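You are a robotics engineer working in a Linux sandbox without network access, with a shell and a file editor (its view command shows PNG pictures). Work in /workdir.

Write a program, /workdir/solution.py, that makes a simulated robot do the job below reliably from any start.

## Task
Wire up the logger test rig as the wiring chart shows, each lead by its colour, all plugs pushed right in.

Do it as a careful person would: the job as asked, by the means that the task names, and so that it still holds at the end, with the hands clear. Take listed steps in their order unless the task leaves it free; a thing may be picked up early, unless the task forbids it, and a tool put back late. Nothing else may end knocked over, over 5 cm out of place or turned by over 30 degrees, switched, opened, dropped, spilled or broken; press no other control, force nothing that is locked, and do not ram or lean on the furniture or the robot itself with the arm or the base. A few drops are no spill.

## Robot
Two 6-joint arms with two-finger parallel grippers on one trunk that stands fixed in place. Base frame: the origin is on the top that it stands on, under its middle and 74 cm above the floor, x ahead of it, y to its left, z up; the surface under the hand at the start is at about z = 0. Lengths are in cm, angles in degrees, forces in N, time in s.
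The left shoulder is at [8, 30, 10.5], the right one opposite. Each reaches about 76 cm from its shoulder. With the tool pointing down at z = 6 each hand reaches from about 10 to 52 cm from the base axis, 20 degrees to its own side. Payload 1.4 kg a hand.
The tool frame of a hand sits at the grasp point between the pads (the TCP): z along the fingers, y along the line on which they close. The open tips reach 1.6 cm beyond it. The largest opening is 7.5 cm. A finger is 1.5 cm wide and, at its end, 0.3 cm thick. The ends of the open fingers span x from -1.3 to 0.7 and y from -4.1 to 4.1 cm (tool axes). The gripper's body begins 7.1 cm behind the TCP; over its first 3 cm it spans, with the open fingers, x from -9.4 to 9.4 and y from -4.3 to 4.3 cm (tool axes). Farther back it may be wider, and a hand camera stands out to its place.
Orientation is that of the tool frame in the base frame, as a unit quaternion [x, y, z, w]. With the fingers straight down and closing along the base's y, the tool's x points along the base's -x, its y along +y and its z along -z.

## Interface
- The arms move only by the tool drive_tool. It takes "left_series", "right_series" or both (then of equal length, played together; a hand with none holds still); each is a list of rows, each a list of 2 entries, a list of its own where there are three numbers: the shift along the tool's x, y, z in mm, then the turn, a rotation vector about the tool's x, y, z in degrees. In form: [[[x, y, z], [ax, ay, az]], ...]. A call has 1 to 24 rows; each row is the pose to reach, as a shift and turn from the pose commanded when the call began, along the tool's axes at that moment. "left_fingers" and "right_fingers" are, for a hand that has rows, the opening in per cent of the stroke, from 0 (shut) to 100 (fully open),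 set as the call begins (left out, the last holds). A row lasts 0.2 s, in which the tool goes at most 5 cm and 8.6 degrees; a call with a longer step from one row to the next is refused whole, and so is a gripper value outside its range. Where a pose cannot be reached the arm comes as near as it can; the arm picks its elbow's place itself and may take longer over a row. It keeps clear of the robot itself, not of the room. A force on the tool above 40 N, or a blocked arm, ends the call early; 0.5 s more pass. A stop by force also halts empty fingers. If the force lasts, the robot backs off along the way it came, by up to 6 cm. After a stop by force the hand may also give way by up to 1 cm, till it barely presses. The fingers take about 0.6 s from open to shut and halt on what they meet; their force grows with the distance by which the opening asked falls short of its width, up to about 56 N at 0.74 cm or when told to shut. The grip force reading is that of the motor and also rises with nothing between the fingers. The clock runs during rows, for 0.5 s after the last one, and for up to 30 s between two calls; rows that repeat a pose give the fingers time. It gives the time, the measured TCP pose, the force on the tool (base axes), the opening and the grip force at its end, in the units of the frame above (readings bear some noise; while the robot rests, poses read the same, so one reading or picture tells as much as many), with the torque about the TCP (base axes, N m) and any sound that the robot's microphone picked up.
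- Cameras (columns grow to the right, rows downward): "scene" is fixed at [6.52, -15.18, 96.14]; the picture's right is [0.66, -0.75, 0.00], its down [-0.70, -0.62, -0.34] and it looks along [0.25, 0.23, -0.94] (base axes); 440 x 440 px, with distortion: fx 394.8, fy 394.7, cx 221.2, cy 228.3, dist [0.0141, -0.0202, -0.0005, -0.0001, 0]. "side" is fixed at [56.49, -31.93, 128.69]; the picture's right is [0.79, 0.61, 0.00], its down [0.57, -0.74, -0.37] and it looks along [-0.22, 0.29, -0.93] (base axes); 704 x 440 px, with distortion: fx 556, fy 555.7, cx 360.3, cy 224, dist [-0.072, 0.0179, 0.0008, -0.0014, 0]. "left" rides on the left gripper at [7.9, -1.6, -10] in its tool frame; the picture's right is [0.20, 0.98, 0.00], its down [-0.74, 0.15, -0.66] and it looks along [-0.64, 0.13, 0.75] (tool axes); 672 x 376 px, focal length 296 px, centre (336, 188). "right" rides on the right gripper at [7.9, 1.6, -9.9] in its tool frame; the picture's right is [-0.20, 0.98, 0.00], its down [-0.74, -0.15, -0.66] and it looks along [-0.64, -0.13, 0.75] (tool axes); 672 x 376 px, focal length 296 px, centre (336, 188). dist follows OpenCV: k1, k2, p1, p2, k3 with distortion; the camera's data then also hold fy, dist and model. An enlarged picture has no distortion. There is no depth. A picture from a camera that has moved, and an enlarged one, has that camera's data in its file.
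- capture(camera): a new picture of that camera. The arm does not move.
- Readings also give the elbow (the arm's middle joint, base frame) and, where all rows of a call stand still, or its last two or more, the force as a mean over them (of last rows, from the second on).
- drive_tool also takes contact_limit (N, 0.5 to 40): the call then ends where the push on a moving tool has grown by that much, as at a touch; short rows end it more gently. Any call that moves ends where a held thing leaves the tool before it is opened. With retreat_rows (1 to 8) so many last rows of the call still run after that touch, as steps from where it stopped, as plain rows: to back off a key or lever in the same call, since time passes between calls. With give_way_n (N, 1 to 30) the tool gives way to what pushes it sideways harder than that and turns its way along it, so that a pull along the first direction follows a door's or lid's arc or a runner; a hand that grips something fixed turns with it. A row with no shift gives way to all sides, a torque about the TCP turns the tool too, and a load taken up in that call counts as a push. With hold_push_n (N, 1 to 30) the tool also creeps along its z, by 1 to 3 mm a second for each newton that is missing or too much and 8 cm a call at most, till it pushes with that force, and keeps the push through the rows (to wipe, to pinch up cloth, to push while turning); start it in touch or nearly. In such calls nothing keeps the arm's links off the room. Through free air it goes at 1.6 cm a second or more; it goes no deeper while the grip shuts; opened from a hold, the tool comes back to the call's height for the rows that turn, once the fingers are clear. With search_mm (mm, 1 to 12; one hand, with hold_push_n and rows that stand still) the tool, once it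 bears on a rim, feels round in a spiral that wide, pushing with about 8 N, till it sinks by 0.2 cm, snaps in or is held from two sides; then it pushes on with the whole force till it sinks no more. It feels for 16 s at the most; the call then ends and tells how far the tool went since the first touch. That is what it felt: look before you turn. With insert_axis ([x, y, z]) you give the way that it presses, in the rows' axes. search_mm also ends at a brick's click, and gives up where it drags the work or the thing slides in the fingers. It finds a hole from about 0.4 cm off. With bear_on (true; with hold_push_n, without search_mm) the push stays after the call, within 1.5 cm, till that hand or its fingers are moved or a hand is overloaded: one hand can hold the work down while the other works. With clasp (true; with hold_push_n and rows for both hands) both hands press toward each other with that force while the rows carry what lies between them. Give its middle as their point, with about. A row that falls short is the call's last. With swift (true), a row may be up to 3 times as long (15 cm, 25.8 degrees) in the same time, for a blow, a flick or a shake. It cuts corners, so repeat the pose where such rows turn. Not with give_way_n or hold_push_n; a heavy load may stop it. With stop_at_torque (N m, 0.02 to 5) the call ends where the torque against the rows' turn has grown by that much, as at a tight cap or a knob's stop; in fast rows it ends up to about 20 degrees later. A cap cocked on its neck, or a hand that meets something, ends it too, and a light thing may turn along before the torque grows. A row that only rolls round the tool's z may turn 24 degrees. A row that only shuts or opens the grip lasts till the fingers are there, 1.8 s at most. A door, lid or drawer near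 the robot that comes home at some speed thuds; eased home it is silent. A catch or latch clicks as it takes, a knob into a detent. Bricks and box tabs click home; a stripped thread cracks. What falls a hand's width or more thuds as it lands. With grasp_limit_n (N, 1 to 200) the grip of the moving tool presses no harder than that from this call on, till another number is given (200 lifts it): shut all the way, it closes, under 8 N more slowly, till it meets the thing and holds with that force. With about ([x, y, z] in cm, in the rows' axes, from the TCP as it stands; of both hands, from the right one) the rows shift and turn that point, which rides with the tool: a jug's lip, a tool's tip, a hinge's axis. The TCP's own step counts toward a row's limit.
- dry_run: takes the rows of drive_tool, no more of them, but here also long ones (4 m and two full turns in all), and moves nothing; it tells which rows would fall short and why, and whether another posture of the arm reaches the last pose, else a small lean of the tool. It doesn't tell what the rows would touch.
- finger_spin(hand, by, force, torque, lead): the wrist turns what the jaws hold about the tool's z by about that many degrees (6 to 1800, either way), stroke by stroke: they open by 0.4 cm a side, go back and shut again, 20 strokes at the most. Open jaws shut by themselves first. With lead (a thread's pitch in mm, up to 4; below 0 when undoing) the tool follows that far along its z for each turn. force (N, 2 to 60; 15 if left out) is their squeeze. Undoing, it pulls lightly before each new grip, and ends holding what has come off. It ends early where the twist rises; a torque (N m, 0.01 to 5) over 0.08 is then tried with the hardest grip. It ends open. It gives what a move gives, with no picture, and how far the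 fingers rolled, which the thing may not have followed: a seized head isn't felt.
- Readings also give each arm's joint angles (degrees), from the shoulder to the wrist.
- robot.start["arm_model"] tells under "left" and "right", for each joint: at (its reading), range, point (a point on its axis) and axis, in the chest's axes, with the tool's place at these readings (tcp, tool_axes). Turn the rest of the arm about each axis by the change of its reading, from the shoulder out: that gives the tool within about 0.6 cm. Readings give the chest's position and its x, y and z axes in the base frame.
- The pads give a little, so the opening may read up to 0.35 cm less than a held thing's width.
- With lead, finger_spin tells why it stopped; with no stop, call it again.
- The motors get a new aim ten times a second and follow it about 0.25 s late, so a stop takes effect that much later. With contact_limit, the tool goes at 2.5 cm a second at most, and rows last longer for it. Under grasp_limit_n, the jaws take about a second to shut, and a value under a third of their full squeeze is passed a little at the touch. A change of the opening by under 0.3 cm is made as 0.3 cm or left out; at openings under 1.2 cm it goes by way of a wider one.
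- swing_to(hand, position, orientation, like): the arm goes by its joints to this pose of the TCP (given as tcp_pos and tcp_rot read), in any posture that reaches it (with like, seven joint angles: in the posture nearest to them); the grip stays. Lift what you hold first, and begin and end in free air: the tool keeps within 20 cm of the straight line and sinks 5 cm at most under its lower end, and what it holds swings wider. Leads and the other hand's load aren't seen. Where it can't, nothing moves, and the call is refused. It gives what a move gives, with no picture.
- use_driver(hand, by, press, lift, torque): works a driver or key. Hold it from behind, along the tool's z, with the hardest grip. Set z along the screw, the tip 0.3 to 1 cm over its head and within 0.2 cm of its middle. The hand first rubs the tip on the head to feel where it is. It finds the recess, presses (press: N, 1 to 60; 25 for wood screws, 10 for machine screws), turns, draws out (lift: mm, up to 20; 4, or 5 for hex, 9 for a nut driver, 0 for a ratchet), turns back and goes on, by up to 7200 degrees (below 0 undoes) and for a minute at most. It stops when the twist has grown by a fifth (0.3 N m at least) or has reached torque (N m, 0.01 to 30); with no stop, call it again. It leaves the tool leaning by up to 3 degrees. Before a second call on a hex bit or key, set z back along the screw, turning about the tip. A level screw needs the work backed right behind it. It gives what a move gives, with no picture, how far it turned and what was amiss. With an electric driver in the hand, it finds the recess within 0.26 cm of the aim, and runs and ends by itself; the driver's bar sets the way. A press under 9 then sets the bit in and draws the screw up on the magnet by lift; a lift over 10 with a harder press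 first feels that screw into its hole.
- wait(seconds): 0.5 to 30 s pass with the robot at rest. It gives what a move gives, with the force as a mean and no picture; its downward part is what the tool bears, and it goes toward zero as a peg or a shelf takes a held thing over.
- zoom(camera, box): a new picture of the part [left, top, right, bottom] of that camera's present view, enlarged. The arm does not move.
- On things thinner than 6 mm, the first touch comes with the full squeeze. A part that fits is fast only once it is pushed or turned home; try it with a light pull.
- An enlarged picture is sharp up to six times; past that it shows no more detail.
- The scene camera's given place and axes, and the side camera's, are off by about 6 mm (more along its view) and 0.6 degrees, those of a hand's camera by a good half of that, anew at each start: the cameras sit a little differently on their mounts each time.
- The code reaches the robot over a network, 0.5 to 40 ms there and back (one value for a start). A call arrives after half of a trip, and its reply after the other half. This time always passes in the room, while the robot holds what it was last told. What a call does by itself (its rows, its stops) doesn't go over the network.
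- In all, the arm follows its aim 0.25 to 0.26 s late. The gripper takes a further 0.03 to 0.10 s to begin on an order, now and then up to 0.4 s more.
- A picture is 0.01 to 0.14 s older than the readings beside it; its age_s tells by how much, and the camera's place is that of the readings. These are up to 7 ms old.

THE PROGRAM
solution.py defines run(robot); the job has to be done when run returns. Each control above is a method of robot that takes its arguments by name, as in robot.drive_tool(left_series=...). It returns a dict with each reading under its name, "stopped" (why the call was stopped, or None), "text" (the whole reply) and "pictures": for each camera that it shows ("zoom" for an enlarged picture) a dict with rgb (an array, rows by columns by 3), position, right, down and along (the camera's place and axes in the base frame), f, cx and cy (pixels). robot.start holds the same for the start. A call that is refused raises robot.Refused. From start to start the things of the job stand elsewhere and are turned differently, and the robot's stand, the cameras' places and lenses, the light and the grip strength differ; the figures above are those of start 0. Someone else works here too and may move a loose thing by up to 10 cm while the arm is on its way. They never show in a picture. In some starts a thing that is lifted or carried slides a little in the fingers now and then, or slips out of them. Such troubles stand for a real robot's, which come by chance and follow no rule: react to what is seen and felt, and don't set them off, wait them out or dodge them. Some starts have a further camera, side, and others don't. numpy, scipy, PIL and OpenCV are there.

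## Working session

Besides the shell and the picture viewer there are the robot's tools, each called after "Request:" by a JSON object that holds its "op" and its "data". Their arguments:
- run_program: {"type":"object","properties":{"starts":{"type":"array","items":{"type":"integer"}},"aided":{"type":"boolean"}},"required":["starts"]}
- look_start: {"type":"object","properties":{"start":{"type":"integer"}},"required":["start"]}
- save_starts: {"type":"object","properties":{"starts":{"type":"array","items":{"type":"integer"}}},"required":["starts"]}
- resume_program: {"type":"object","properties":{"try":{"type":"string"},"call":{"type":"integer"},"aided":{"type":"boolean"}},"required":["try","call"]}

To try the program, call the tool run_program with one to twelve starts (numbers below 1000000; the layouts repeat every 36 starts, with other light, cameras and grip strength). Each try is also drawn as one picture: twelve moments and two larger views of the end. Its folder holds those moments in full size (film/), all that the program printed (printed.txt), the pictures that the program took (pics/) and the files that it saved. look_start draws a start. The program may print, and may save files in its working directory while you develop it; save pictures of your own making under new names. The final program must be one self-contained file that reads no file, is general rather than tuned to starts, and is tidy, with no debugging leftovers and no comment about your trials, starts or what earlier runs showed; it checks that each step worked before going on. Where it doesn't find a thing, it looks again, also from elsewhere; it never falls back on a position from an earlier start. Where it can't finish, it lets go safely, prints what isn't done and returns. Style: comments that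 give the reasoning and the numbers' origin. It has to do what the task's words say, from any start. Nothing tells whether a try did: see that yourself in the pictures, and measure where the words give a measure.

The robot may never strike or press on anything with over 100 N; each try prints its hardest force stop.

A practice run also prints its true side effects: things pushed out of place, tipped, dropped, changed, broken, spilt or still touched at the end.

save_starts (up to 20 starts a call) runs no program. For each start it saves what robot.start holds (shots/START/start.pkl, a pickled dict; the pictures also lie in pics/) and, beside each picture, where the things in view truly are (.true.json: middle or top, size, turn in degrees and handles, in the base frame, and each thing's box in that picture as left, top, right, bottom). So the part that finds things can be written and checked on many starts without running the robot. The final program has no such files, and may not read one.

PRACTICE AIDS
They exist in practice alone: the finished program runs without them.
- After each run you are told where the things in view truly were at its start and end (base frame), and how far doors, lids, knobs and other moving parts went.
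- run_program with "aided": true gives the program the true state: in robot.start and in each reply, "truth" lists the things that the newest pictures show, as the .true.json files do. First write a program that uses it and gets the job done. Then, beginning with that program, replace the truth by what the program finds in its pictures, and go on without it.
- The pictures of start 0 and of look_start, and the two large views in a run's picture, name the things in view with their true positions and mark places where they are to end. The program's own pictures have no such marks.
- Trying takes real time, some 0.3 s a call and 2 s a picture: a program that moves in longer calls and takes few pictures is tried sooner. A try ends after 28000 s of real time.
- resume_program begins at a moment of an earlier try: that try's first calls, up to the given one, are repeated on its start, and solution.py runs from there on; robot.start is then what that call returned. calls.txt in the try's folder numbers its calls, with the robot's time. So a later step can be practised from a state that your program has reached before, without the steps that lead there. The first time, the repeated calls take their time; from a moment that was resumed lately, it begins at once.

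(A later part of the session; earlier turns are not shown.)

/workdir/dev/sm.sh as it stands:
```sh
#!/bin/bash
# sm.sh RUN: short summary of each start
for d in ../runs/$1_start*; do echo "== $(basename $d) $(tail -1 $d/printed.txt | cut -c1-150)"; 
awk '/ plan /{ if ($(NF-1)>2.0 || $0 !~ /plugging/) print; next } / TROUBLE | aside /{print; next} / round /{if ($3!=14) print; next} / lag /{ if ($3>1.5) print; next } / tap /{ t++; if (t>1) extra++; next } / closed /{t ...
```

Request:
{"op": "run_program", "data": {"starts": [62,68,53,43,46,47,57,58,59,52,39,40], "aided": true}}

```text
start 62: the program ran to its end; ended at 908 s after 882 calls; force stops 0; side effects: none; picture: runs/029_start62/film.png
truly, at the start (base frame, cm): red patch lead middle [25.3, 16.6, 0.3]; red patch plug middle [35.3, 19.7, 0.6], turned -85.0 degrees; red patch plug middle [35.8, 15.7, 0.6], turned -85.0 degrees; black patch lead middle [22.6, 2.0, 0.3]; black patch plug middle [33.1, 1.2, 0.6], turned -105.0 degrees; black patch plug middle [32.0, -2.7, 0.6], turned -105.0 degrees; blue patch lead middle [37.3, 25.4, 0.3]; blue patch plug middle [44.3, 33.2, 0.6], turned -53.0 degrees; blue patch plug middle [46.7, 30.0, 0.6], turned -53.0 degrees; yellow patch lead middle [22.3, 13.1, 0.4]; yellow patch plug middle [32.7, 10.6, 0.6], turned -109.0 degrees; yellow patch plug middle [31.0, 8.0, 0.6], turned -111.0 degrees; green patch lead middle [24.3, -31.3, 0.3]; green patch plug middle [33.0, -25.4, 0.6], turned -66.0 degrees; green patch plug middle [34.6, -29.0, 0.6], turned -66.0 degrees; orange patch lead middle [23.9, -10.1, 0.3]
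truly, at the end (base frame, cm): red patch lead middle [31.1, 13.0, 2.6]; red patch plug middle [40.1, 21.7, 4.6], turned -91.0 degrees; red patch plug middle [39.8, 3.3, 4.6], turned -91.0 degrees; black patch lead middle [32.6, 8.9, 3.0]; black patch plug middle [39.7, -0.1, 4.6], turned -91.0 degrees; black patch plug middle [40.0, 18.3, 4.6], turned -90.0 degrees; blue patch lead middle [30.8, 5.2, 3.8]; blue patch plug middle [39.7, -3.5, 4.6], turned -91.0 degrees; blue patch plug middle [39.9, 12.5, 4.6], turned -91.0 degrees; yellow patch lead middle [30.5, 1.9, 2.6]; yellow patch plug middle [39.9, 9.1, 4.6], turned -91.0 degrees; yellow patch plug middle [39.6, -6.9, 4.6], turned -91.0 degrees; green patch lead middle [30.3, -19.1, 2.7]; green patch plug middle [39.6, -10.3, 4.6], turned -90.0 degrees; green patch plug middle [39.3, -26.3, 4.6], turned -91.0 degrees; orange patch lead middle [30.4, -17.9, 2.6]
All 14 plugs are right in.

start 68: the program ran to its end; ended at 850 s after 840 calls; force stops 0; side effects: none; picture: runs/029_start68/film.png
truly, at the start (base frame, cm): red patch lead middle [19.0, 34.8, 0.3]; red patch plug middle [29.4, 34.8, 0.6], turned -101.0 degrees; red patch plug middle [28.7, 30.9, 0.6], turned -101.0 degrees; black patch lead middle [21.1, 11.9, 0.3]; black patch plug middle [30.3, 17.0, 0.6], turned -72.0 degrees; black patch plug middle [31.5, 13.2, 0.6], turned -74.0 degrees; blue patch lead middle [32.0, 45.6, 0.3]; blue patch plug middle [41.8, 49.5, 0.6], turned -79.0 degrees; blue patch plug middle [42.5, 45.5, 0.6], turned -79.0 degrees; yellow patch lead middle [21.1, 23.7, 0.3]; yellow patch plug middle [31.3, 26.0, 0.6], turned -88.0 degrees; yellow patch plug middle [31.5, 22.0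, 0.6], turned -88.0 degrees; green patch lead middle [23.8, -18.1, 0.3]; green patch plug middle [32.6, -12.4, 0.6], turned -68.0 degrees; green patch plug middle [34.1, -16.1, 0.6], turned -68.0 degrees; orange patch lead middle [22.7, 7.1, 0.3]
truly, at the end (base frame, cm): red patch lead middle [28.7, 28.4, 2.3]; red patch plug middle [37.6, 37.5, 4.6], turned -90.0 degrees; red patch plug middle [37.6, 19.2, 4.6], turned -90.0 degrees; black patch lead middle [32.2, 20.5, 3.7]; black patch plug middle [37.6, 34.1, 4.6], turned -89.0 degrees; black patch plug middle [37.6, 15.7, 4.6], turned -90.0 degrees; blue patch lead middle [29.4, 20.4, 3.4]; blue patch plug middle [37.6, 12.4, 4.6], turned -90.0 degrees; blue patch plug middle [37.6, 28.3, 4.6], turned -90.0 degrees; yellow patch lead middle [28.4, 16.8, 2.3]; yellow patch plug middle [37.6, 24.9, 4.6], turned -90.0 degrees; yellow patch plug middle [37.6, 9.0, 4.6], turned -90.0 degrees; green patch lead middle [28.3, -3.3, 2.8]; green patch plug middle [37.6, 5.5, 4.6], turned -90.0 degrees; green patch plug middle [37.7, -10.5, 4.6], turned -90.0 degrees; orange patch lead middle [32.1, 3.3, 3.9]
All 14 plugs are right in.

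start 53: the program ran to its end; ended at 1542 s after 1514 calls; force stops 0; side effects: none; picture: runs/029_start53/film.png
truly, at the start (base frame, cm): red patch lead middle [19.0, 18.0, 0.3]; red patch plug middle [28.7, 22.8, 0.6], turned -71.0 degrees; red patch plug middle [29.0, 19.3, 0.6], turned -73.0 degrees; black patch lead middle [20.9, 1.3, 0.3]; black patch plug middle [29.9, 6.8, 0.6], turned -65.0 degrees; black patch plug middle [30.6, 4.1, 0.6], turned -63.0 degrees; blue patch lead middle [34.8, 34.9, 0.3]; blue patch plug middle [45.1, 36.9, 0.6], turned -90.0 degrees; blue patch plug middle [45.1, 32.9, 0.6], turned -90.0 degrees; yellow patch lead middle [23.9, 13.4, 0.4]; yellow patch plug middle [34.1, 15.4, 0.6], turned -90.0 degrees; yellow patch plug middle [34.1, 11.4, 0.6], turned -90.0 degrees; green patch lead middle [23.9, -28.6, 0.3]; green patch plug middle [32.4, -22.4, 0.6], turned -65.0 degrees; green patch plug middle [34.1, -26.1, 0.6], turned -65.0 degrees; orange patch lead middle [23.8, -3.4, 0.3]
truly, at the end (base frame, cm): red patch lead middle [31.9, 13.6, 3.7]; red patch plug middle [38.4, 26.8, 4.6], turned -88.0 degrees; red patch plug middle [38.9, 8.4, 4.6], turned -88.0 degrees; black patch lead middle [35.1, 10.5, 4.1]; black patch plug middle [39.0, 5.0, 4.6], turned -87.0 degrees; black patch plug middle [38.5, 23.4, 4.6], turned -88.0 degrees; blue patch lead middle [30.1, 9.2, 3.8]; blue patch plug middle [39.2, 1.6, 4.6], turned -88.0 degrees; blue patch plug middle [38.7, 17.6, 4.6], turned -88.0 degrees; yellow patch lead middle [30.2, 7.4, 2.7]; yellow patch plug middle [38.8, 14.2, 4.6], turned -89.0 degrees; yellow patch plug middle [39.2, -1.8, 4.6], turned -89.0 degrees; green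 patch lead middle [30.3, -14.5, 2.9]; green patch plug middle [39.3, -5.2, 4.6], turned -88.0 degrees; green patch plug middle [39.8, -21.2, 4.6], turned -88.0 degrees; orange patch lead middle [35.2, -7.2, 4.1]
All 14 plugs are right in.

start 43: the program ran to its end; ended at 2015 s after 2089 calls; force stops 0; side effects: none; picture: runs/029_start43/film.png
truly, at the start (base frame, cm): red patch lead middle [22.3, 29.3, 0.3]; red patch plug middle [32.6, 28.2, 0.6], turned -104.0 degrees; red patch plug middle [31.6, 24.5, 0.6], turned -107.0 degrees; black patch lead middle [30.2, 11.2, 0.3]; black patch plug middle [40.8, 11.4, 0.6], turned -99.0 degrees; black patch plug middle [40.0, 7.4, 0.6], turned -104.0 degrees; blue patch lead middle [20.2, 34.3, 0.4]; blue patch plug middle [30.5, 36.2, 0.6], turned -89.0 degrees; blue patch plug middle [30.6, 32.3, 0.6], turned -94.0 degrees; yellow patch lead middle [29.4, 15.2, 0.3]; yellow patch plug middle [38.7, 19.6, 0.6], turned -77.0 degrees; yellow patch plug middle [40.1, 15.8, 0.6], turned -81.0 degrees; green patch lead middle [21.7, -8.6, 0.3]; green patch plug middle [32.1, -7.1, 0.6], turned -93.0 degrees; green patch plug middle [31.9, -11.1, 0.6], turned -93.0 degrees; orange patch lead middle [30.5, 0.4, 0.3]
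truly, at the end (base frame, cm): red patch lead middle [38.6, 27.6, 3.5]; red patch plug middle [44.7, 40.6, 4.6], turned -88.0 degrees; red patch plug middle [44.9, 22.3, 4.6], turned -89.0 degrees; black patch lead middle [37.4, 26.9, 2.7]; black patch plug middle [45.0, 18.9, 4.6], turned -90.0 degrees; black patch plug middle [44.8, 37.3, 4.6], turned -89.0 degrees; blue patch lead middle [36.0, 24.0, 3.0]; blue patch plug middle [45.0, 15.5, 4.6], turned -90.0 degrees; blue patch plug middle [44.8, 31.5, 4.6], turned -89.0 degrees; yellow patch lead middle [37.9, 20.2, 2.6]; yellow patch plug middle [44.9, 28.1, 4.6], turned 91.0 degrees; yellow patch plug middle [45.1, 12.1, 4.6], turned 91.0 degrees; green patch lead middle [37.2, 0.6, 3.2]; green patch plug middle [45.3, -7.3, 4.6], turned -90.0 degrees; green patch plug middle [45.1, 8.7, 4.6], turned -89.0 degrees; orange patch lead middle [35.3, 0.4, 2.4]
Not done: the white plug in RECEIVER PPS.

start 46: the program ran to its end; ended at 949 s after 933 calls; force stops 0; side effects: none; picture: runs/029_start46/film.png
truly, at the start (base frame, cm): red patch lead middle [27.0, 22.2, 0.3]; red patch plug middle [37.4, 23.2, 0.6], turned -95.0 degrees; red patch plug middle [37.0, 19.2, 0.6], turned -95.0 degrees; black patch lead middle [25.1, 3.7, 0.3]; black patch plug middle [34.8, 7.8, 0.6], turned -78.0 degrees; black patch plug middle [35.6, 3.9, 0.6], turned -78.0 degrees; blue patch lead middle [28.4, 34.9, 0.3]; blue patch plug middle [38.6, 37.3, 0.6], turned -88.0 degrees; blue patch plug middle [38.8, 33.3, 0.6], turned -88.0 degrees; yellow patch lead middle [28.9, 13.4, 0.3]; yellow patch plug middle [39.1, 15.4, 0.6], turned -90.0 degrees; yellow patch plug middle [39.1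, 11.4, 0.6], turned -90.0 degrees; green patch lead middle [27.1, -17.7, 0.3]; green patch plug middle [37.6, -19.2, 0.6], turned -109.0 degrees; green patch plug middle [36.2, -23.0, 0.6], turned -109.0 degrees; orange patch lead middle [24.8, -1.2, 0.6]
truly, at the end (base frame, cm): red patch lead middle [34.6, 18.2, 2.7]; red patch plug middle [43.9, 27.2, 4.6], turned -92.0 degrees; red patch plug middle [43.3, 8.8, 4.6], turned -92.0 degrees; black patch lead middle [34.9, 13.1, 2.7]; black patch plug middle [43.8, 23.8, 4.6], turned -91.0 degrees; black patch plug middle [43.2, 5.4, 4.6], turned -92.0 degrees; blue patch lead middle [35.2, 10.3, 3.3]; blue patch plug middle [43.1, 2.0, 4.6], turned -92.0 degrees; blue patch plug middle [43.6, 18.0, 4.6], turned -92.0 degrees; yellow patch lead middle [34.6, 8.2, 2.5]; yellow patch plug middle [43.5, 14.6, 4.6], turned -92.0 degrees; yellow patch plug middle [43.0, -1.4, 4.6], turned -92.0 degrees; green patch lead middle [33.5, -13.6, 2.9]; green patch plug middle [42.9, -4.8, 4.6], turned -92.0 degrees; green patch plug middle [42.4, -20.8, 4.6], turned -92.0 degrees; orange patch lead middle [33.0, -13.0, 3.2]
All 14 plugs are right in.

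start 47: the program ran to its end; ended at 882 s after 873 calls; force stops 0; side effects: none; picture: runs/029_start47/film.png
truly, at the start (base frame, cm): red patch lead middle [29.3, 13.9, 0.3]; red patch plug middle [39.1, 17.8, 0.6], turned -79.0 degrees; red patch plug middle [39.8, 13.8, 0.6], turned -79.0 degrees; black patch lead middle [24.1, 1.5, 0.3]; black patch plug middle [34.4, 0.7, 0.6], turned -100.0 degrees; black patch plug middle [33.7, -2.8, 0.6], turned -109.0 degrees; blue patch lead middle [25.4, 22.0, 0.3]; blue patch plug middle [35.1, 26.1, 0.6], turned -78.0 degrees; blue patch plug middle [35.9, 22.1, 0.6], turned -78.0 degrees; yellow patch lead middle [21.9, 8.6, 0.3]; yellow patch plug middle [33.3, 8.9, 0.6], turned -93.0 degrees; yellow patch plug middle [30.6, 6.0, 0.6], turned -87.0 degrees; green patch lead middle [27.4, -32.3, 0.3]; green patch plug middle [36.6, -27.2, 0.6], turned -73.0 degrees; green patch plug middle [37.8, -31.1, 0.6], turned -73.0 degrees; orange patch lead middle [28.9, -8.6, 0.4]
truly, at the end (base frame, cm): red patch lead middle [37.1, 17.3, 3.3]; red patch plug middle [44.7, 29.6, 4.6], turned -90.0 degrees; red patch plug middle [44.5, 11.2, 4.6], turned -91.0 degrees; black patch lead middle [36.7, 17.0, 4.2]; black patch plug middle [44.5, 7.8, 4.6], turned -91.0 degrees; black patch plug middle [44.7, 26.2, 4.6], turned -90.0 degrees; blue patch lead middle [35.3, 13.2, 2.7]; blue patch plug middle [44.6, 20.4, 4.6], turned -90.0 degrees; blue patch plug middle [44.5, 4.4, 4.6], turned -91.0 degrees; yellow patch lead middle [36.5, 7.2, 2.7]; yellow patch plug middle [44.6, 17.0, 4.6], turned -90.0 degrees; yellow patch plug middle [44.4, 1.0, 4.6], turned -90.0 degrees; green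 patch lead middle [36.2, -10.3, 3.4]; green patch plug middle [44.2, -18.4, 4.6], turned -91.0 degrees; green patch plug middle [44.4, -2.4, 4.6], turned -90.0 degrees; orange patch lead middle [34.5, -10.6, 2.4]
All 14 plugs are right in.

start 57: the program ran to its end; ended at 902 s after 897 calls; force stops 0; side effects: none; picture: runs/029_start57/film.png
truly, at the start (base frame, cm): red patch lead middle [27.7, 27.5, 0.4]; red patch plug middle [38.0, 29.6, 0.6], turned -87.0 degrees; red patch plug middle [37.9, 25.6, 0.6], turned -90.0 degrees; black patch lead middle [28.9, 10.8, 0.3]; black patch plug middle [39.3, 12.5, 0.6], turned -92.0 degrees; black patch plug middle [39.2, 8.5, 0.6], turned -92.0 degrees; blue patch lead middle [24.5, 30.3, 0.3]; blue patch plug middle [31.6, 38.4, 0.6], turned -53.0 degrees; blue patch plug middle [32.9, 35.6, 0.6], turned -45.0 degrees; yellow patch lead middle [27.1, 21.5, 0.3]; yellow patch plug middle [37.6, 22.0, 0.6], turned -98.0 degrees; yellow patch plug middle [37.0, 18.1, 0.6], turned -98.0 degrees; green patch lead middle [29.5, -19.2, 0.3]; green patch plug middle [39.8, -17.6, 0.6], turned -87.0 degrees; green patch plug middle [39.8, -21.6, 0.6], turned -94.0 degrees; orange patch lead middle [27.3, 1.4, 0.3]
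truly, at the end (base frame, cm): red patch lead middle [34.2, 24.7, 2.9]; red patch plug middle [43.0, 34.7, 4.6], turned -90.0 degrees; red patch plug middle [43.1, 16.3, 4.6], turned -90.0 degrees; black patch lead middle [35.2, 19.9, 2.6]; black patch plug middle [43.0, 31.3, 4.6], turned -89.0 degrees; black patch plug middle [43.1, 12.9, 4.6], turned -90.0 degrees; blue patch lead middle [35.5, 18.1, 3.5]; blue patch plug middle [43.0, 25.5, 4.6], turned -90.0 degrees; blue patch plug middle [43.1, 9.5, 4.6], turned -91.0 degrees; yellow patch lead middle [33.8, 14.2, 2.3]; yellow patch plug middle [43.1, 22.1, 4.6], turned -90.0 degrees; yellow patch plug middle [43.1, 6.1, 4.6], turned -90.0 degrees; green patch lead middle [34.2, -5.6, 3.0]; green patch plug middle [43.1, -13.3, 4.6], turned -90.0 degrees; green patch plug middle [43.1, 2.7, 4.6], turned -89.0 degrees; orange patch lead middle [33.2, -4.2, 2.8]
All 14 plugs are right in.

start 58: the program ran to its end; ended at 966 s after 950 calls; force stops 0; side effects: none; picture: runs/029_start58/film.png
truly, at the start (base frame, cm): red patch lead middle [28.7, 22.7, 0.3]; red patch plug middle [39.3, 23.6, 0.6], turned -103.0 degrees; red patch plug middle [38.4, 19.7, 0.6], turned -103.0 degrees; black patch lead middle [26.1, 5.5, 0.3]; black patch plug middle [36.4, 7.8, 0.6], turned -88.0 degrees; black patch plug middle [36.5, 3.8, 0.6], turned -88.0 degrees; blue patch lead middle [22.5, 27.5, 0.3]; blue patch plug middle [32.9, 29.4, 0.6], turned -91.0 degrees; blue patch plug middle [32.8, 25.4, 0.6], turned -91.0 degrees; yellow patch lead middle [28.4, 13.6, 0.3]; yellow patch plug middle [38.6, 16.2, 0.6], turned -87.0 degrees; yellow patch plug middle [38.8, 12.2, 0.6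], turned -87.0 degrees; green patch lead middle [25.9, -22.4, 0.3]; green patch plug middle [35.3, -17.7, 0.6], turned -74.0 degrees; green patch plug middle [36.3, -21.5, 0.6], turned -74.0 degrees; orange patch lead middle [25.3, -5.0, 0.3]
truly, at the end (base frame, cm): red patch lead middle [34.4, 24.2, 3.2]; red patch plug middle [42.7, 33.6, 4.6], turned -88.0 degrees; red patch plug middle [43.3, 15.2, 4.6], turned -88.0 degrees; black patch lead middle [35.9, 20.6, 2.9]; black patch plug middle [43.5, 11.8, 4.6], turned -88.0 degrees; black patch plug middle [42.8, 30.2, 4.6], turned -87.0 degrees; blue patch lead middle [34.5, 15.2, 1.9]; blue patch plug middle [43.0, 24.4, 4.6], turned -88.0 degrees; blue patch plug middle [43.6, 8.4, 4.6], turned -88.0 degrees; yellow patch lead middle [34.8, 14.0, 2.0]; yellow patch plug middle [43.1, 21.0, 4.6], turned -88.0 degrees; yellow patch plug middle [43.7, 5.1, 4.6], turned -88.0 degrees; green patch lead middle [35.3, -7.3, 3.6]; green patch plug middle [44.5, -14.3, 4.6], turned -88.0 degrees; green patch plug middle [43.9, 1.6, 4.6], turned -87.0 degrees; orange patch lead middle [34.3, -6.1, 2.6]
All 14 plugs are right in.

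start 59: the program ran to its end; ended at 941 s after 948 calls; force stops 0; side effects: none; picture: runs/029_start59/film.png
truly, at the start (base frame, cm): red patch lead middle [28.3, 33.6, 0.3]; red patch plug middle [38.7, 34.5, 0.6], turned -96.0 degrees; red patch plug middle [38.3, 30.5, 0.6], turned -96.0 degrees; black patch lead middle [28.5, 14.7, 0.4]; black patch plug middle [39.2, 16.1, 0.6], turned -88.0 degrees; black patch plug middle [38.4, 12.7, 0.6], turned -90.0 degrees; blue patch lead middle [34.3, 41.9, 0.3]; blue patch plug middle [43.9, 46.3, 0.6], turned -77.0 degrees; blue patch plug middle [44.8, 42.4, 0.6], turned -77.0 degrees; yellow patch lead middle [28.7, 17.8, 0.3]; yellow patch plug middle [36.4, 24.9, 0.6], turned -60.0 degrees; yellow patch plug middle [38.5, 21.5, 0.6], turned -56.0 degrees; green patch lead middle [28.7, -13.9, 0.3]; green patch plug middle [38.3, -9.5, 0.6], turned -77.0 degrees; green patch plug middle [39.3, -13.4, 0.6], turned -77.0 degrees; orange patch lead middle [28.6, 7.5, 0.3]
truly, at the end (base frame, cm): red patch lead middle [34.0, 27.0, 2.4]; red patch plug middle [43.0, 36.2, 4.6], turned -90.0 degrees; red patch plug middle [42.8, 17.8, 4.6], turned -91.0 degrees; black patch lead middle [38.1, 25.9, 3.5]; black patch plug middle [42.8, 14.4, 4.6], turned 89.0 degrees; black patch plug middle [42.9, 32.8, 4.6], turned 90.0 degrees; blue patch lead middle [34.5, 19.2, 3.6]; blue patch plug middle [42.8, 11.0, 4.6], turned -91.0 degrees; blue patch plug middle [42.9, 27.0, 4.6], turned -90.0 degrees; yellow patch lead middle [33.6, 15.6, 2.3]; yellow patch plug middle [42.9, 23.6, 4.6], turned -90.0 degrees; yellow patch plug middle [42.8, 7.6, 4.6], turned -91.0 degrees; green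 patch lead middle [33.6, -4.8, 2.6]; green patch plug middle [42.7, 4.1, 4.6], turned -90.0 degrees; green patch plug middle [42.6, -11.8, 4.6], turned -90.0 degrees; orange patch lead middle [33.5, -2.7, 2.6]
All 14 plugs are right in.

start 52: the program ran to its end; ended at 895 s after 886 calls; force stops 0; side effects: none; picture: runs/029_start52/film.png
truly, at the start (base frame, cm): red patch lead middle [21.9, 16.6, 0.3]; red patch plug middle [32.0, 19.2, 0.6], turned -87.0 degrees; red patch plug middle [32.2, 15.2, 0.6], turned -87.0 degrees; black patch lead middle [22.2, -1.8, 0.3]; black patch plug middle [32.4, 0.7, 0.6], turned -87.0 degrees; black patch plug middle [32.6, -3.3, 0.6], turned -87.0 degrees; blue patch lead middle [23.5, 28.2, 0.3]; blue patch plug middle [34.0, 29.5, 0.6], turned -94.0 degrees; blue patch plug middle [33.6, 25.5, 0.6], turned -94.0 degrees; yellow patch lead middle [20.3, 5.8, 0.3]; yellow patch plug middle [29.8, 10.3, 0.6], turned -76.0 degrees; yellow patch plug middle [30.8, 6.4, 0.6], turned -76.0 degrees; green patch lead middle [21.0, -27.7, 0.3]; green patch plug middle [30.7, -23.6, 0.6], turned -78.0 degrees; green patch plug middle [31.5, -27.5, 0.6], turned -78.0 degrees; orange patch lead middle [18.5, -10.3, 0.3]
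truly, at the end (base frame, cm): red patch lead middle [28.6, 16.9, 2.6]; red patch plug middle [37.3, 27.2, 4.6], turned -89.0 degrees; red patch plug middle [37.5, 8.8, 4.6], turned -90.0 degrees; black patch lead middle [28.5, 14.9, 2.6]; black patch plug middle [37.4, 23.8, 4.6], turned -89.0 degrees; black patch plug middle [37.5, 5.4, 4.6], turned -90.0 degrees; blue patch lead middle [29.7, 10.2, 2.6]; blue patch plug middle [37.5, 2.0, 4.6], turned -90.0 degrees; blue patch plug middle [37.4, 18.0, 4.6], turned -89.0 degrees; yellow patch lead middle [28.3, 6.3, 2.3]; yellow patch plug middle [37.4, 14.6, 4.6], turned -89.0 degrees; yellow patch plug middle [37.5, -1.4, 4.6], turned -90.0 degrees; green patch lead middle [29.6, -13.1, 3.0]; green patch plug middle [37.6, -20.8, 4.6], turned -90.0 degrees; green patch plug middle [37.5, -4.8, 4.6], turned -90.0 degrees; orange patch lead middle [27.8, -13.2, 2.3]
All 14 plugs are right in.

start 39: the program ran to its end; ended at 913 s after 888 calls; force stops 0; side effects: none; picture: runs/029_start39/film.png
truly, at the start (base frame, cm): red patch lead middle [15.6, 13.5, 0.3]; red patch plug middle [25.3, 17.4, 0.6], turned -79.0 degrees; red patch plug middle [26.1, 13.4, 0.6], turned -79.0 degrees; black patch lead middle [26.1, -2.7, 0.3]; black patch plug middle [35.9, 1.1, 0.6], turned -80.0 degrees; black patch plug middle [36.6, -2.8, 0.6], turned -80.0 degrees; blue patch lead middle [23.2, 29.4, 0.3]; blue patch plug middle [33.3, 26.4, 0.6], turned -118.0 degrees; blue patch plug middle [31.4, 22.9, 0.6], turned -118.0 degrees; yellow patch lead middle [24.4, 10.6, 0.3]; yellow patch plug middle [35.1, 12.1, 0.6], turned -112.0 degrees; yellow patch plug middle [33.6, 8.4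, 0.6], turned -112.0 degrees; green patch lead middle [17.8, -26.6, 0.3]; green patch plug middle [27.5, -22.5, 0.6], turned -78.0 degrees; green patch plug middle [28.3, -26.4, 0.6], turned -78.0 degrees; orange patch lead middle [23.4, -10.6, 0.3]
truly, at the end (base frame, cm): red patch lead middle [31.5, 15.5, 2.7]; red patch plug middle [40.4, 24.8, 4.6], turned -90.0 degrees; red patch plug middle [40.6, 6.4, 4.6], turned -90.0 degrees; black patch lead middle [33.0, 9.2, 3.1]; black patch plug middle [40.5, 21.4, 4.6], turned -89.0 degrees; black patch plug middle [40.6, 3.0, 4.6], turned -89.0 degrees; blue patch lead middle [32.3, 7.8, 2.8]; blue patch plug middle [40.6, -0.4, 4.6], turned -90.0 degrees; blue patch plug middle [40.5, 15.6, 4.6], turned -89.0 degrees; yellow patch lead middle [31.8, 4.2, 2.4]; yellow patch plug middle [40.5, 12.2, 4.6], turned -90.0 degrees; yellow patch plug middle [40.6, -3.8, 4.6], turned -90.0 degrees; green patch lead middle [31.3, -15.2, 3.0]; green patch plug middle [40.7, -7.2, 4.6], turned -89.0 degrees; green patch plug middle [40.8, -23.2, 4.6], turned -90.0 degrees; orange patch lead middle [30.9, -15.4, 2.4]
All 14 plugs are right in.

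start 40: the program ran to its end; ended at 824 s after 838 calls; force stops 0; side effects: none; picture: runs/029_start40/film.png
truly, at the start (base frame, cm): red patch lead middle [14.6, 13.5, 0.3]; red patch plug middle [24.7, 16.5, 0.6], turned -85.0 degrees; red patch plug middle [25.0, 12.5, 0.6], turned -85.0 degrees; black patch lead middle [26.6, 0.8, 0.3]; black patch plug middle [37.0, 2.3, 0.6], turned -93.0 degrees; black patch plug middle [36.8, -1.7, 0.6], turned -93.0 degrees; blue patch lead middle [19.6, 28.0, 0.3]; blue patch plug middle [30.1, 28.1, 0.6], turned -100.0 degrees; blue patch plug middle [29.4, 24.2, 0.6], turned -100.0 degrees; yellow patch lead middle [26.6, 10.9, 0.3]; yellow patch plug middle [36.6, 14.7, 0.6], turned -99.0 degrees; yellow patch plug middle [36.0, 10.7, 0.6], turned -99.0 degrees; green patch lead middle [18.5, -26.4, 0.3]; green patch plug middle [28.5, -23.2, 0.6], turned -83.0 degrees; green patch plug middle [29.0, -27.2, 0.6], turned -83.0 degrees; orange patch lead middle [23.8, -6.1, 0.3]
truly, at the end (base frame, cm): red patch lead middle [31.3, 20.4, 4.2]; red patch plug middle [40.5, 30.1, 4.6], turned -90.0 degrees; red patch plug middle [40.5, 11.7, 4.6], turned -90.0 degrees; black patch lead middle [33.6, 16.7, 3.6]; black patch plug middle [40.6, 8.3, 4.6], turned -90.0 degrees; black patch plug middle [40.5, 26.7, 4.6], turned -89.0 degrees; blue patch lead middle [32.1, 13.1, 4.8]; blue patch plug middle [40.6, 4.9, 4.6], turned -90.0 degrees; blue patch plug middle [40.5, 20.9, 4.6], turned -90.0 degrees; yellow patch lead middle [33.2, 11.5, 3.2]; yellow patch plug middle [40.5, 17.5, 4.6], turned -90.0 degrees; yellow patch plug middle [40.6, 1.5, 4.6], turned -90.0 degrees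; green patch lead middle [32.6, -9.9, 3.4]; green patch plug middle [40.6, -17.9, 4.6], turned -90.0 degrees; green patch plug middle [40.6, -1.9, 4.6], turned -90.0 degrees; orange patch lead middle [30.7, -10.0, 2.4]
All 14 plugs are right in.
```

```bash
cd /workdir/dev; ls; ./sm.sh 029
```

```text
L.py
build.sh
cal0.pkl
cal12.pkl
cal5.pkl
dryxy.pkl
e1.py
e2.py
e3.py
e4.py
errmodel.py
errmodel2.py
errmodel_g.py
feat.pkl
geo.py
ins.pkl
kin.py
lg.py
mk.sh
mont.py
nt.sh
old
ortho.py
p1_base.py
p2_arm.py
p3_rig.py
p4_see.py
p5_grip.py
p6_job.py
plane0.pkl
plane12.pkl
plane5.pkl
rec.py
res.pkl
sfm.py
sfm0.pkl
sfm0b.pkl
sfm12.pkl
sfm12b.pkl
sfm5.pkl
sfm5b.pkl
show.py
sift_ba.py
sm.sh
sub.py
sv_13.pkl
sv_17.pkl
sv_20.pkl
sv_26.pkl
sv_29.pkl
sv_33.pkl
sv_34.pkl
sv_4.pkl
sv_7.pkl
t_b.py
t_blk.py
t_c.py
t_cal.py
t_cl.py
t_col.py
t_dims.py
t_dims2.py
t_dry.py
t_dry2.py
t_dry3.py
t_f.py
t_f2.py
t_fric.py
t_g.py
t_geo.py
t_h.py
t_ins.py
t_ins2.py
t_k.py
t_lp.py
t_m.py
t_oor.py
t_ord.py
t_p.py
t_part.py
t_push.py
t_q.py
t_r.py
t_res.py
t_res2.py
t_sp.py
t_way.py
tab.py
trueposes.pkl
v
x1.py
x10.py
x11.py
x2.py
x3.py
x4.py
x5.py
x6.py
x7.py
x8.py
x9.py
== 029_start39 All 14 plugs are right in.
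435 plan RECEIVER TX right cable [35. 5. 0. 12. 1.4] 0 cost 1.95 2.69
443 aside [-8.17 -12.29 0.6] 4.86 0.43
566 plan LOGGER TX right body [0. 2.2 0. 0. 2.6] 0 cost 1.60 2.89
574 aside [-10.08 -21.6 0.6] 0.00 1.14
extra taps 0 snaps 14
== 029_start40 All 14 plugs are right in.
extra taps 0 snaps 14
== 029_start43 Not done: the white plug in RECEIVER PPS.
429 plan SENSOR SCL left cable [35. 4. 22. -24. 2.8] 0 cost 2.40 4.62
441 aside [-8.87 10.12 0.6] 34.94 1.21
524 plan RECEIVER RX right plugging [35. 2.1 0. -16. 2.05] 0 cost 2.02 2.91
644 TROUBLE white the plug was not where it had been seen
662 TROUBLE white the plug was not where it had been seen
683 TROUBLE white the plug was not where it had been seen
704 TROUBLE white the plug was not where it had been seen
722 TROUBLE white the plug was not where it had been seen
740 TROUBLE white the plug was not where it had been seen
761 TROUBLE white the plug was not where it had been seen
782 TROUBLE white the plug was not where it had been seen
853 plan LOGGER SCL left cable [35. 6.2 0. -12. 1.4] 2 cost 3.78 6.23
863 aside [-4.68 1.22 0.6] 0.00 1.59
866 lag 1.57 [-8.14 7.97 2.4]
867 lag 2.59 [-8.74 5.78 2.4]
867 TROUBLE yellow a lead has caught
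885 plan LOGGER SCL left cable [35. 7.5 0. -24. 1.4] 2 cost 4.92 5.29
894 aside [-4.15 2.42 0.6] 0.00 1.60
898 lag 1.89 [-9.41 6.82 2.42]
899 lag 3.18 [-10.07 4.77 2.42]
899 TROUBLE yellow a lead has caught
917 plan LOGGER SCL left cable [35. 6.2 0. 0. 1.4] 2 cost 4.28 5.01
925 aside [-4.21 2.25 0.6] 0.00 1.39
928 lag 1.85 [-8.01 6.92 2.32]
929 lag 3.31 [-8.72 4.52 2.32]
== 029_start46 All 14 plugs are right in.
642 plan LOGGER PWR left cable [20. 6.2 0. 0. 2.05] -2 cost 1.80 2.11
652 aside [-9.08 25.06 0.6] 0.00 0.87
712 push (9, 18, 21, 21, 17, 8) [0.85 -0.05 0.3] 
718 inspect LOGGER PWR 0.51 0.70 1.00
730 push (9, 18, 21, 21, 17, 8) [1.08 0.02 0.2] 
736 inspect LOGGER PWR 0.76 0.75 1.00
extra taps 3 snaps 14
== 029_start47 All 14 plugs are right in.
470 plan RECEIVER TX right plugging [35. 1.8 0. 16. 2.05] 0 cost 2.04 2.39
585 plan LOGGER GND left cable [0. 6.2 0. 0. 2.05] -2 cost 1.90 2.74
593 aside [-15.82 5.68 0.6] 0.00 0.73
extra taps 1 snaps 14
== 029_start52 All 14 plugs are right in.
269 plan LOGGER SCL left plugging [35. 1.8 0. 16. 2.05] 0 cost 2.13 2.44
547 TROUBLE white stopped in row 3 (right hand): the held thing left the tool; the commanded pose is now the m
564 plan RECEIVER PPS right body [20. 1.2 0. -28. 2.05] 0 cost 1.95 2.87
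571 aside [-8.6 -21.99 0.6] 0.00 1.30
extra taps 0 snaps 14
== 029_start53 All 14 plugs are right in.
363 plan SUPPLY GND right cable [35. 6.2 0. 0. 2.05] 0 cost 1.80 2.52
371 aside [-14.85 6.76 0.6] 0.00 0.70
671 lag 1.61 [-16.54 20.51 9.36]
737 lag 2.53 [-6.08 1.99 8.81]
737 TROUBLE yellow a lead has caught
775 lag 2.41 [-6.31 2.09 8.74]
775 TROUBLE yellow a lead has caught
793 plan LOGGER SCL left cable [20. 5. 0. 0. 2.05] -2 cost 1.90 3.20
801 aside [-8.61 14.34 0.6] 0.00 2.53
842 lag 2.53 [-6.25 1.86 8.65]
842 TROUBLE yellow a lead has caught
860 plan LOGGER SCL left body [35. 2.2 0. 0. 2.6] -2 cost 2.54 3.14
867 aside [-11.09 4.9 0.6] 0.00 2.15
871 lag 3.11 [-11.2 6.87 2.31]
871 TROUBLE yellow a lead has caught
889 plan LOGGER SCL left plugging [35. 2.1 0. 8. 2.05] 0 cost 2.80 3.47
909 lag 2.56 [-6.23 1.81 8.75]
909 TROUBLE yellow a lead has caught
927 plan LOGGER SCL left cable [20. 4. 0. 12. 1.4] 0 cost 3.46 4.08
936 aside [-10.8 4.86 0.6] 0.00 2.41
940 lag 2.83 [-12.23 6.58 2.43]
940 TROUBLE yellow a lead has caught
958 plan LOGGER SCL left plugging [42. 1.8 15. -8. 2.57] 0 cost 3.92 4.17
977 lag 2.55 [-6.38 1.92 8.85]
977 TROUBLE yellow a lead has caught
== 029_start57 All 14 plugs are right in.
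541 plan LOGGER GND left cable [35. 5. 0. 12. 2.05] 2 cost 1.80 1.90
550 aside [-4.54 4.85 0.6] 0.00 0.42
675 plan SUPPLY PWR left cable [35. 5. 0. -12. 1.4] 4 cost 1.95 2.35
683 aside [-4.55 29.72 0.6] 0.00 0.46
extra taps 1 snaps 14
== 029_start58 All 14 plugs are right in.
423 plan SENSOR SCL left plugging [35. 2.1 0. 16. 2.05] 0 cost 2.25 2.78
435 TROUBLE yellow stopped in row 3 (left hand): the held thing left the tool; the commanded pose is now the m
570 plan LOGGER SCL left cable [35. 6.2 0. -12. 1.4] 0 cost 3.04 6.00
579 aside [-6.61 0.05 0.6] -6.00 1.40
583 lag 1.98 [-11.76 0.87 2.41]
584 lag 2.00 [-11.76 0.87 1.96]
584 TROUBLE yellow a lead has caught
602 plan LOGGER SCL left cable [20. 7.5 0. 0. 2.05] 0 cost 3.00 4.73
610 aside [-12.71 5.55 0.6] 0.00 1.02
614 lag 2.22 [-16.46 5.94 2.33]
614 TROUBLE yellow a lead has caught
632 plan LOGGER SCL left plugging [42. 2.1 -15. 16. 2.57] 0 cost 3.05 4.47
701 plan RECEIVER TX right plugging [35. 2.1 0. -16. 2.05] 0 cost 2.02 2.69
extra taps 1 snaps 14
== 029_start59 All 14 plugs are right in.
264 plan RECEIVER RX right cable [35. 4. 0. -12. 2.05] 0 cost 1.70 3.44
272 aside [-5.32 -17.32 0.6] -15.58 0.51
837 inspect LOGGER TX 1.23 0.82 1.00
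853 round 13
881 inspect LOGGER SCL 1.23 0.81 0.99
900 round 13
907 inspect SUPPLY PWR 1.24 0.78 1.00
extra taps 0 snaps 14
== 029_start62 All 14 plugs are right in.
260 plan RECEIVER RX right cable [35. 6.2 0. -24. 1.4] 0 cost 4.02 7.20
268 aside [-6.03 -17.18 0.6] -40.44 0.78
502 plan SUPPLY PWR left plugging [35. 1.8 0. 16. 2.05] 0 cost 2.04 2.72
672 plan SUPPLY GND left plugging [35. 2.1 0. 8. 2.05] 0 cost 2.78 2.80
689 lag 1.62 [-15.03 -0.55 9.38]
789 plan LOGGER SDA left plugging [35. 1.8 0. -16. 2.6] 0 cost 2.40 2.87
extra taps 1 snaps 14
== 029_start68 All 14 plugs are right in.
extra taps 0 snaps 14
```

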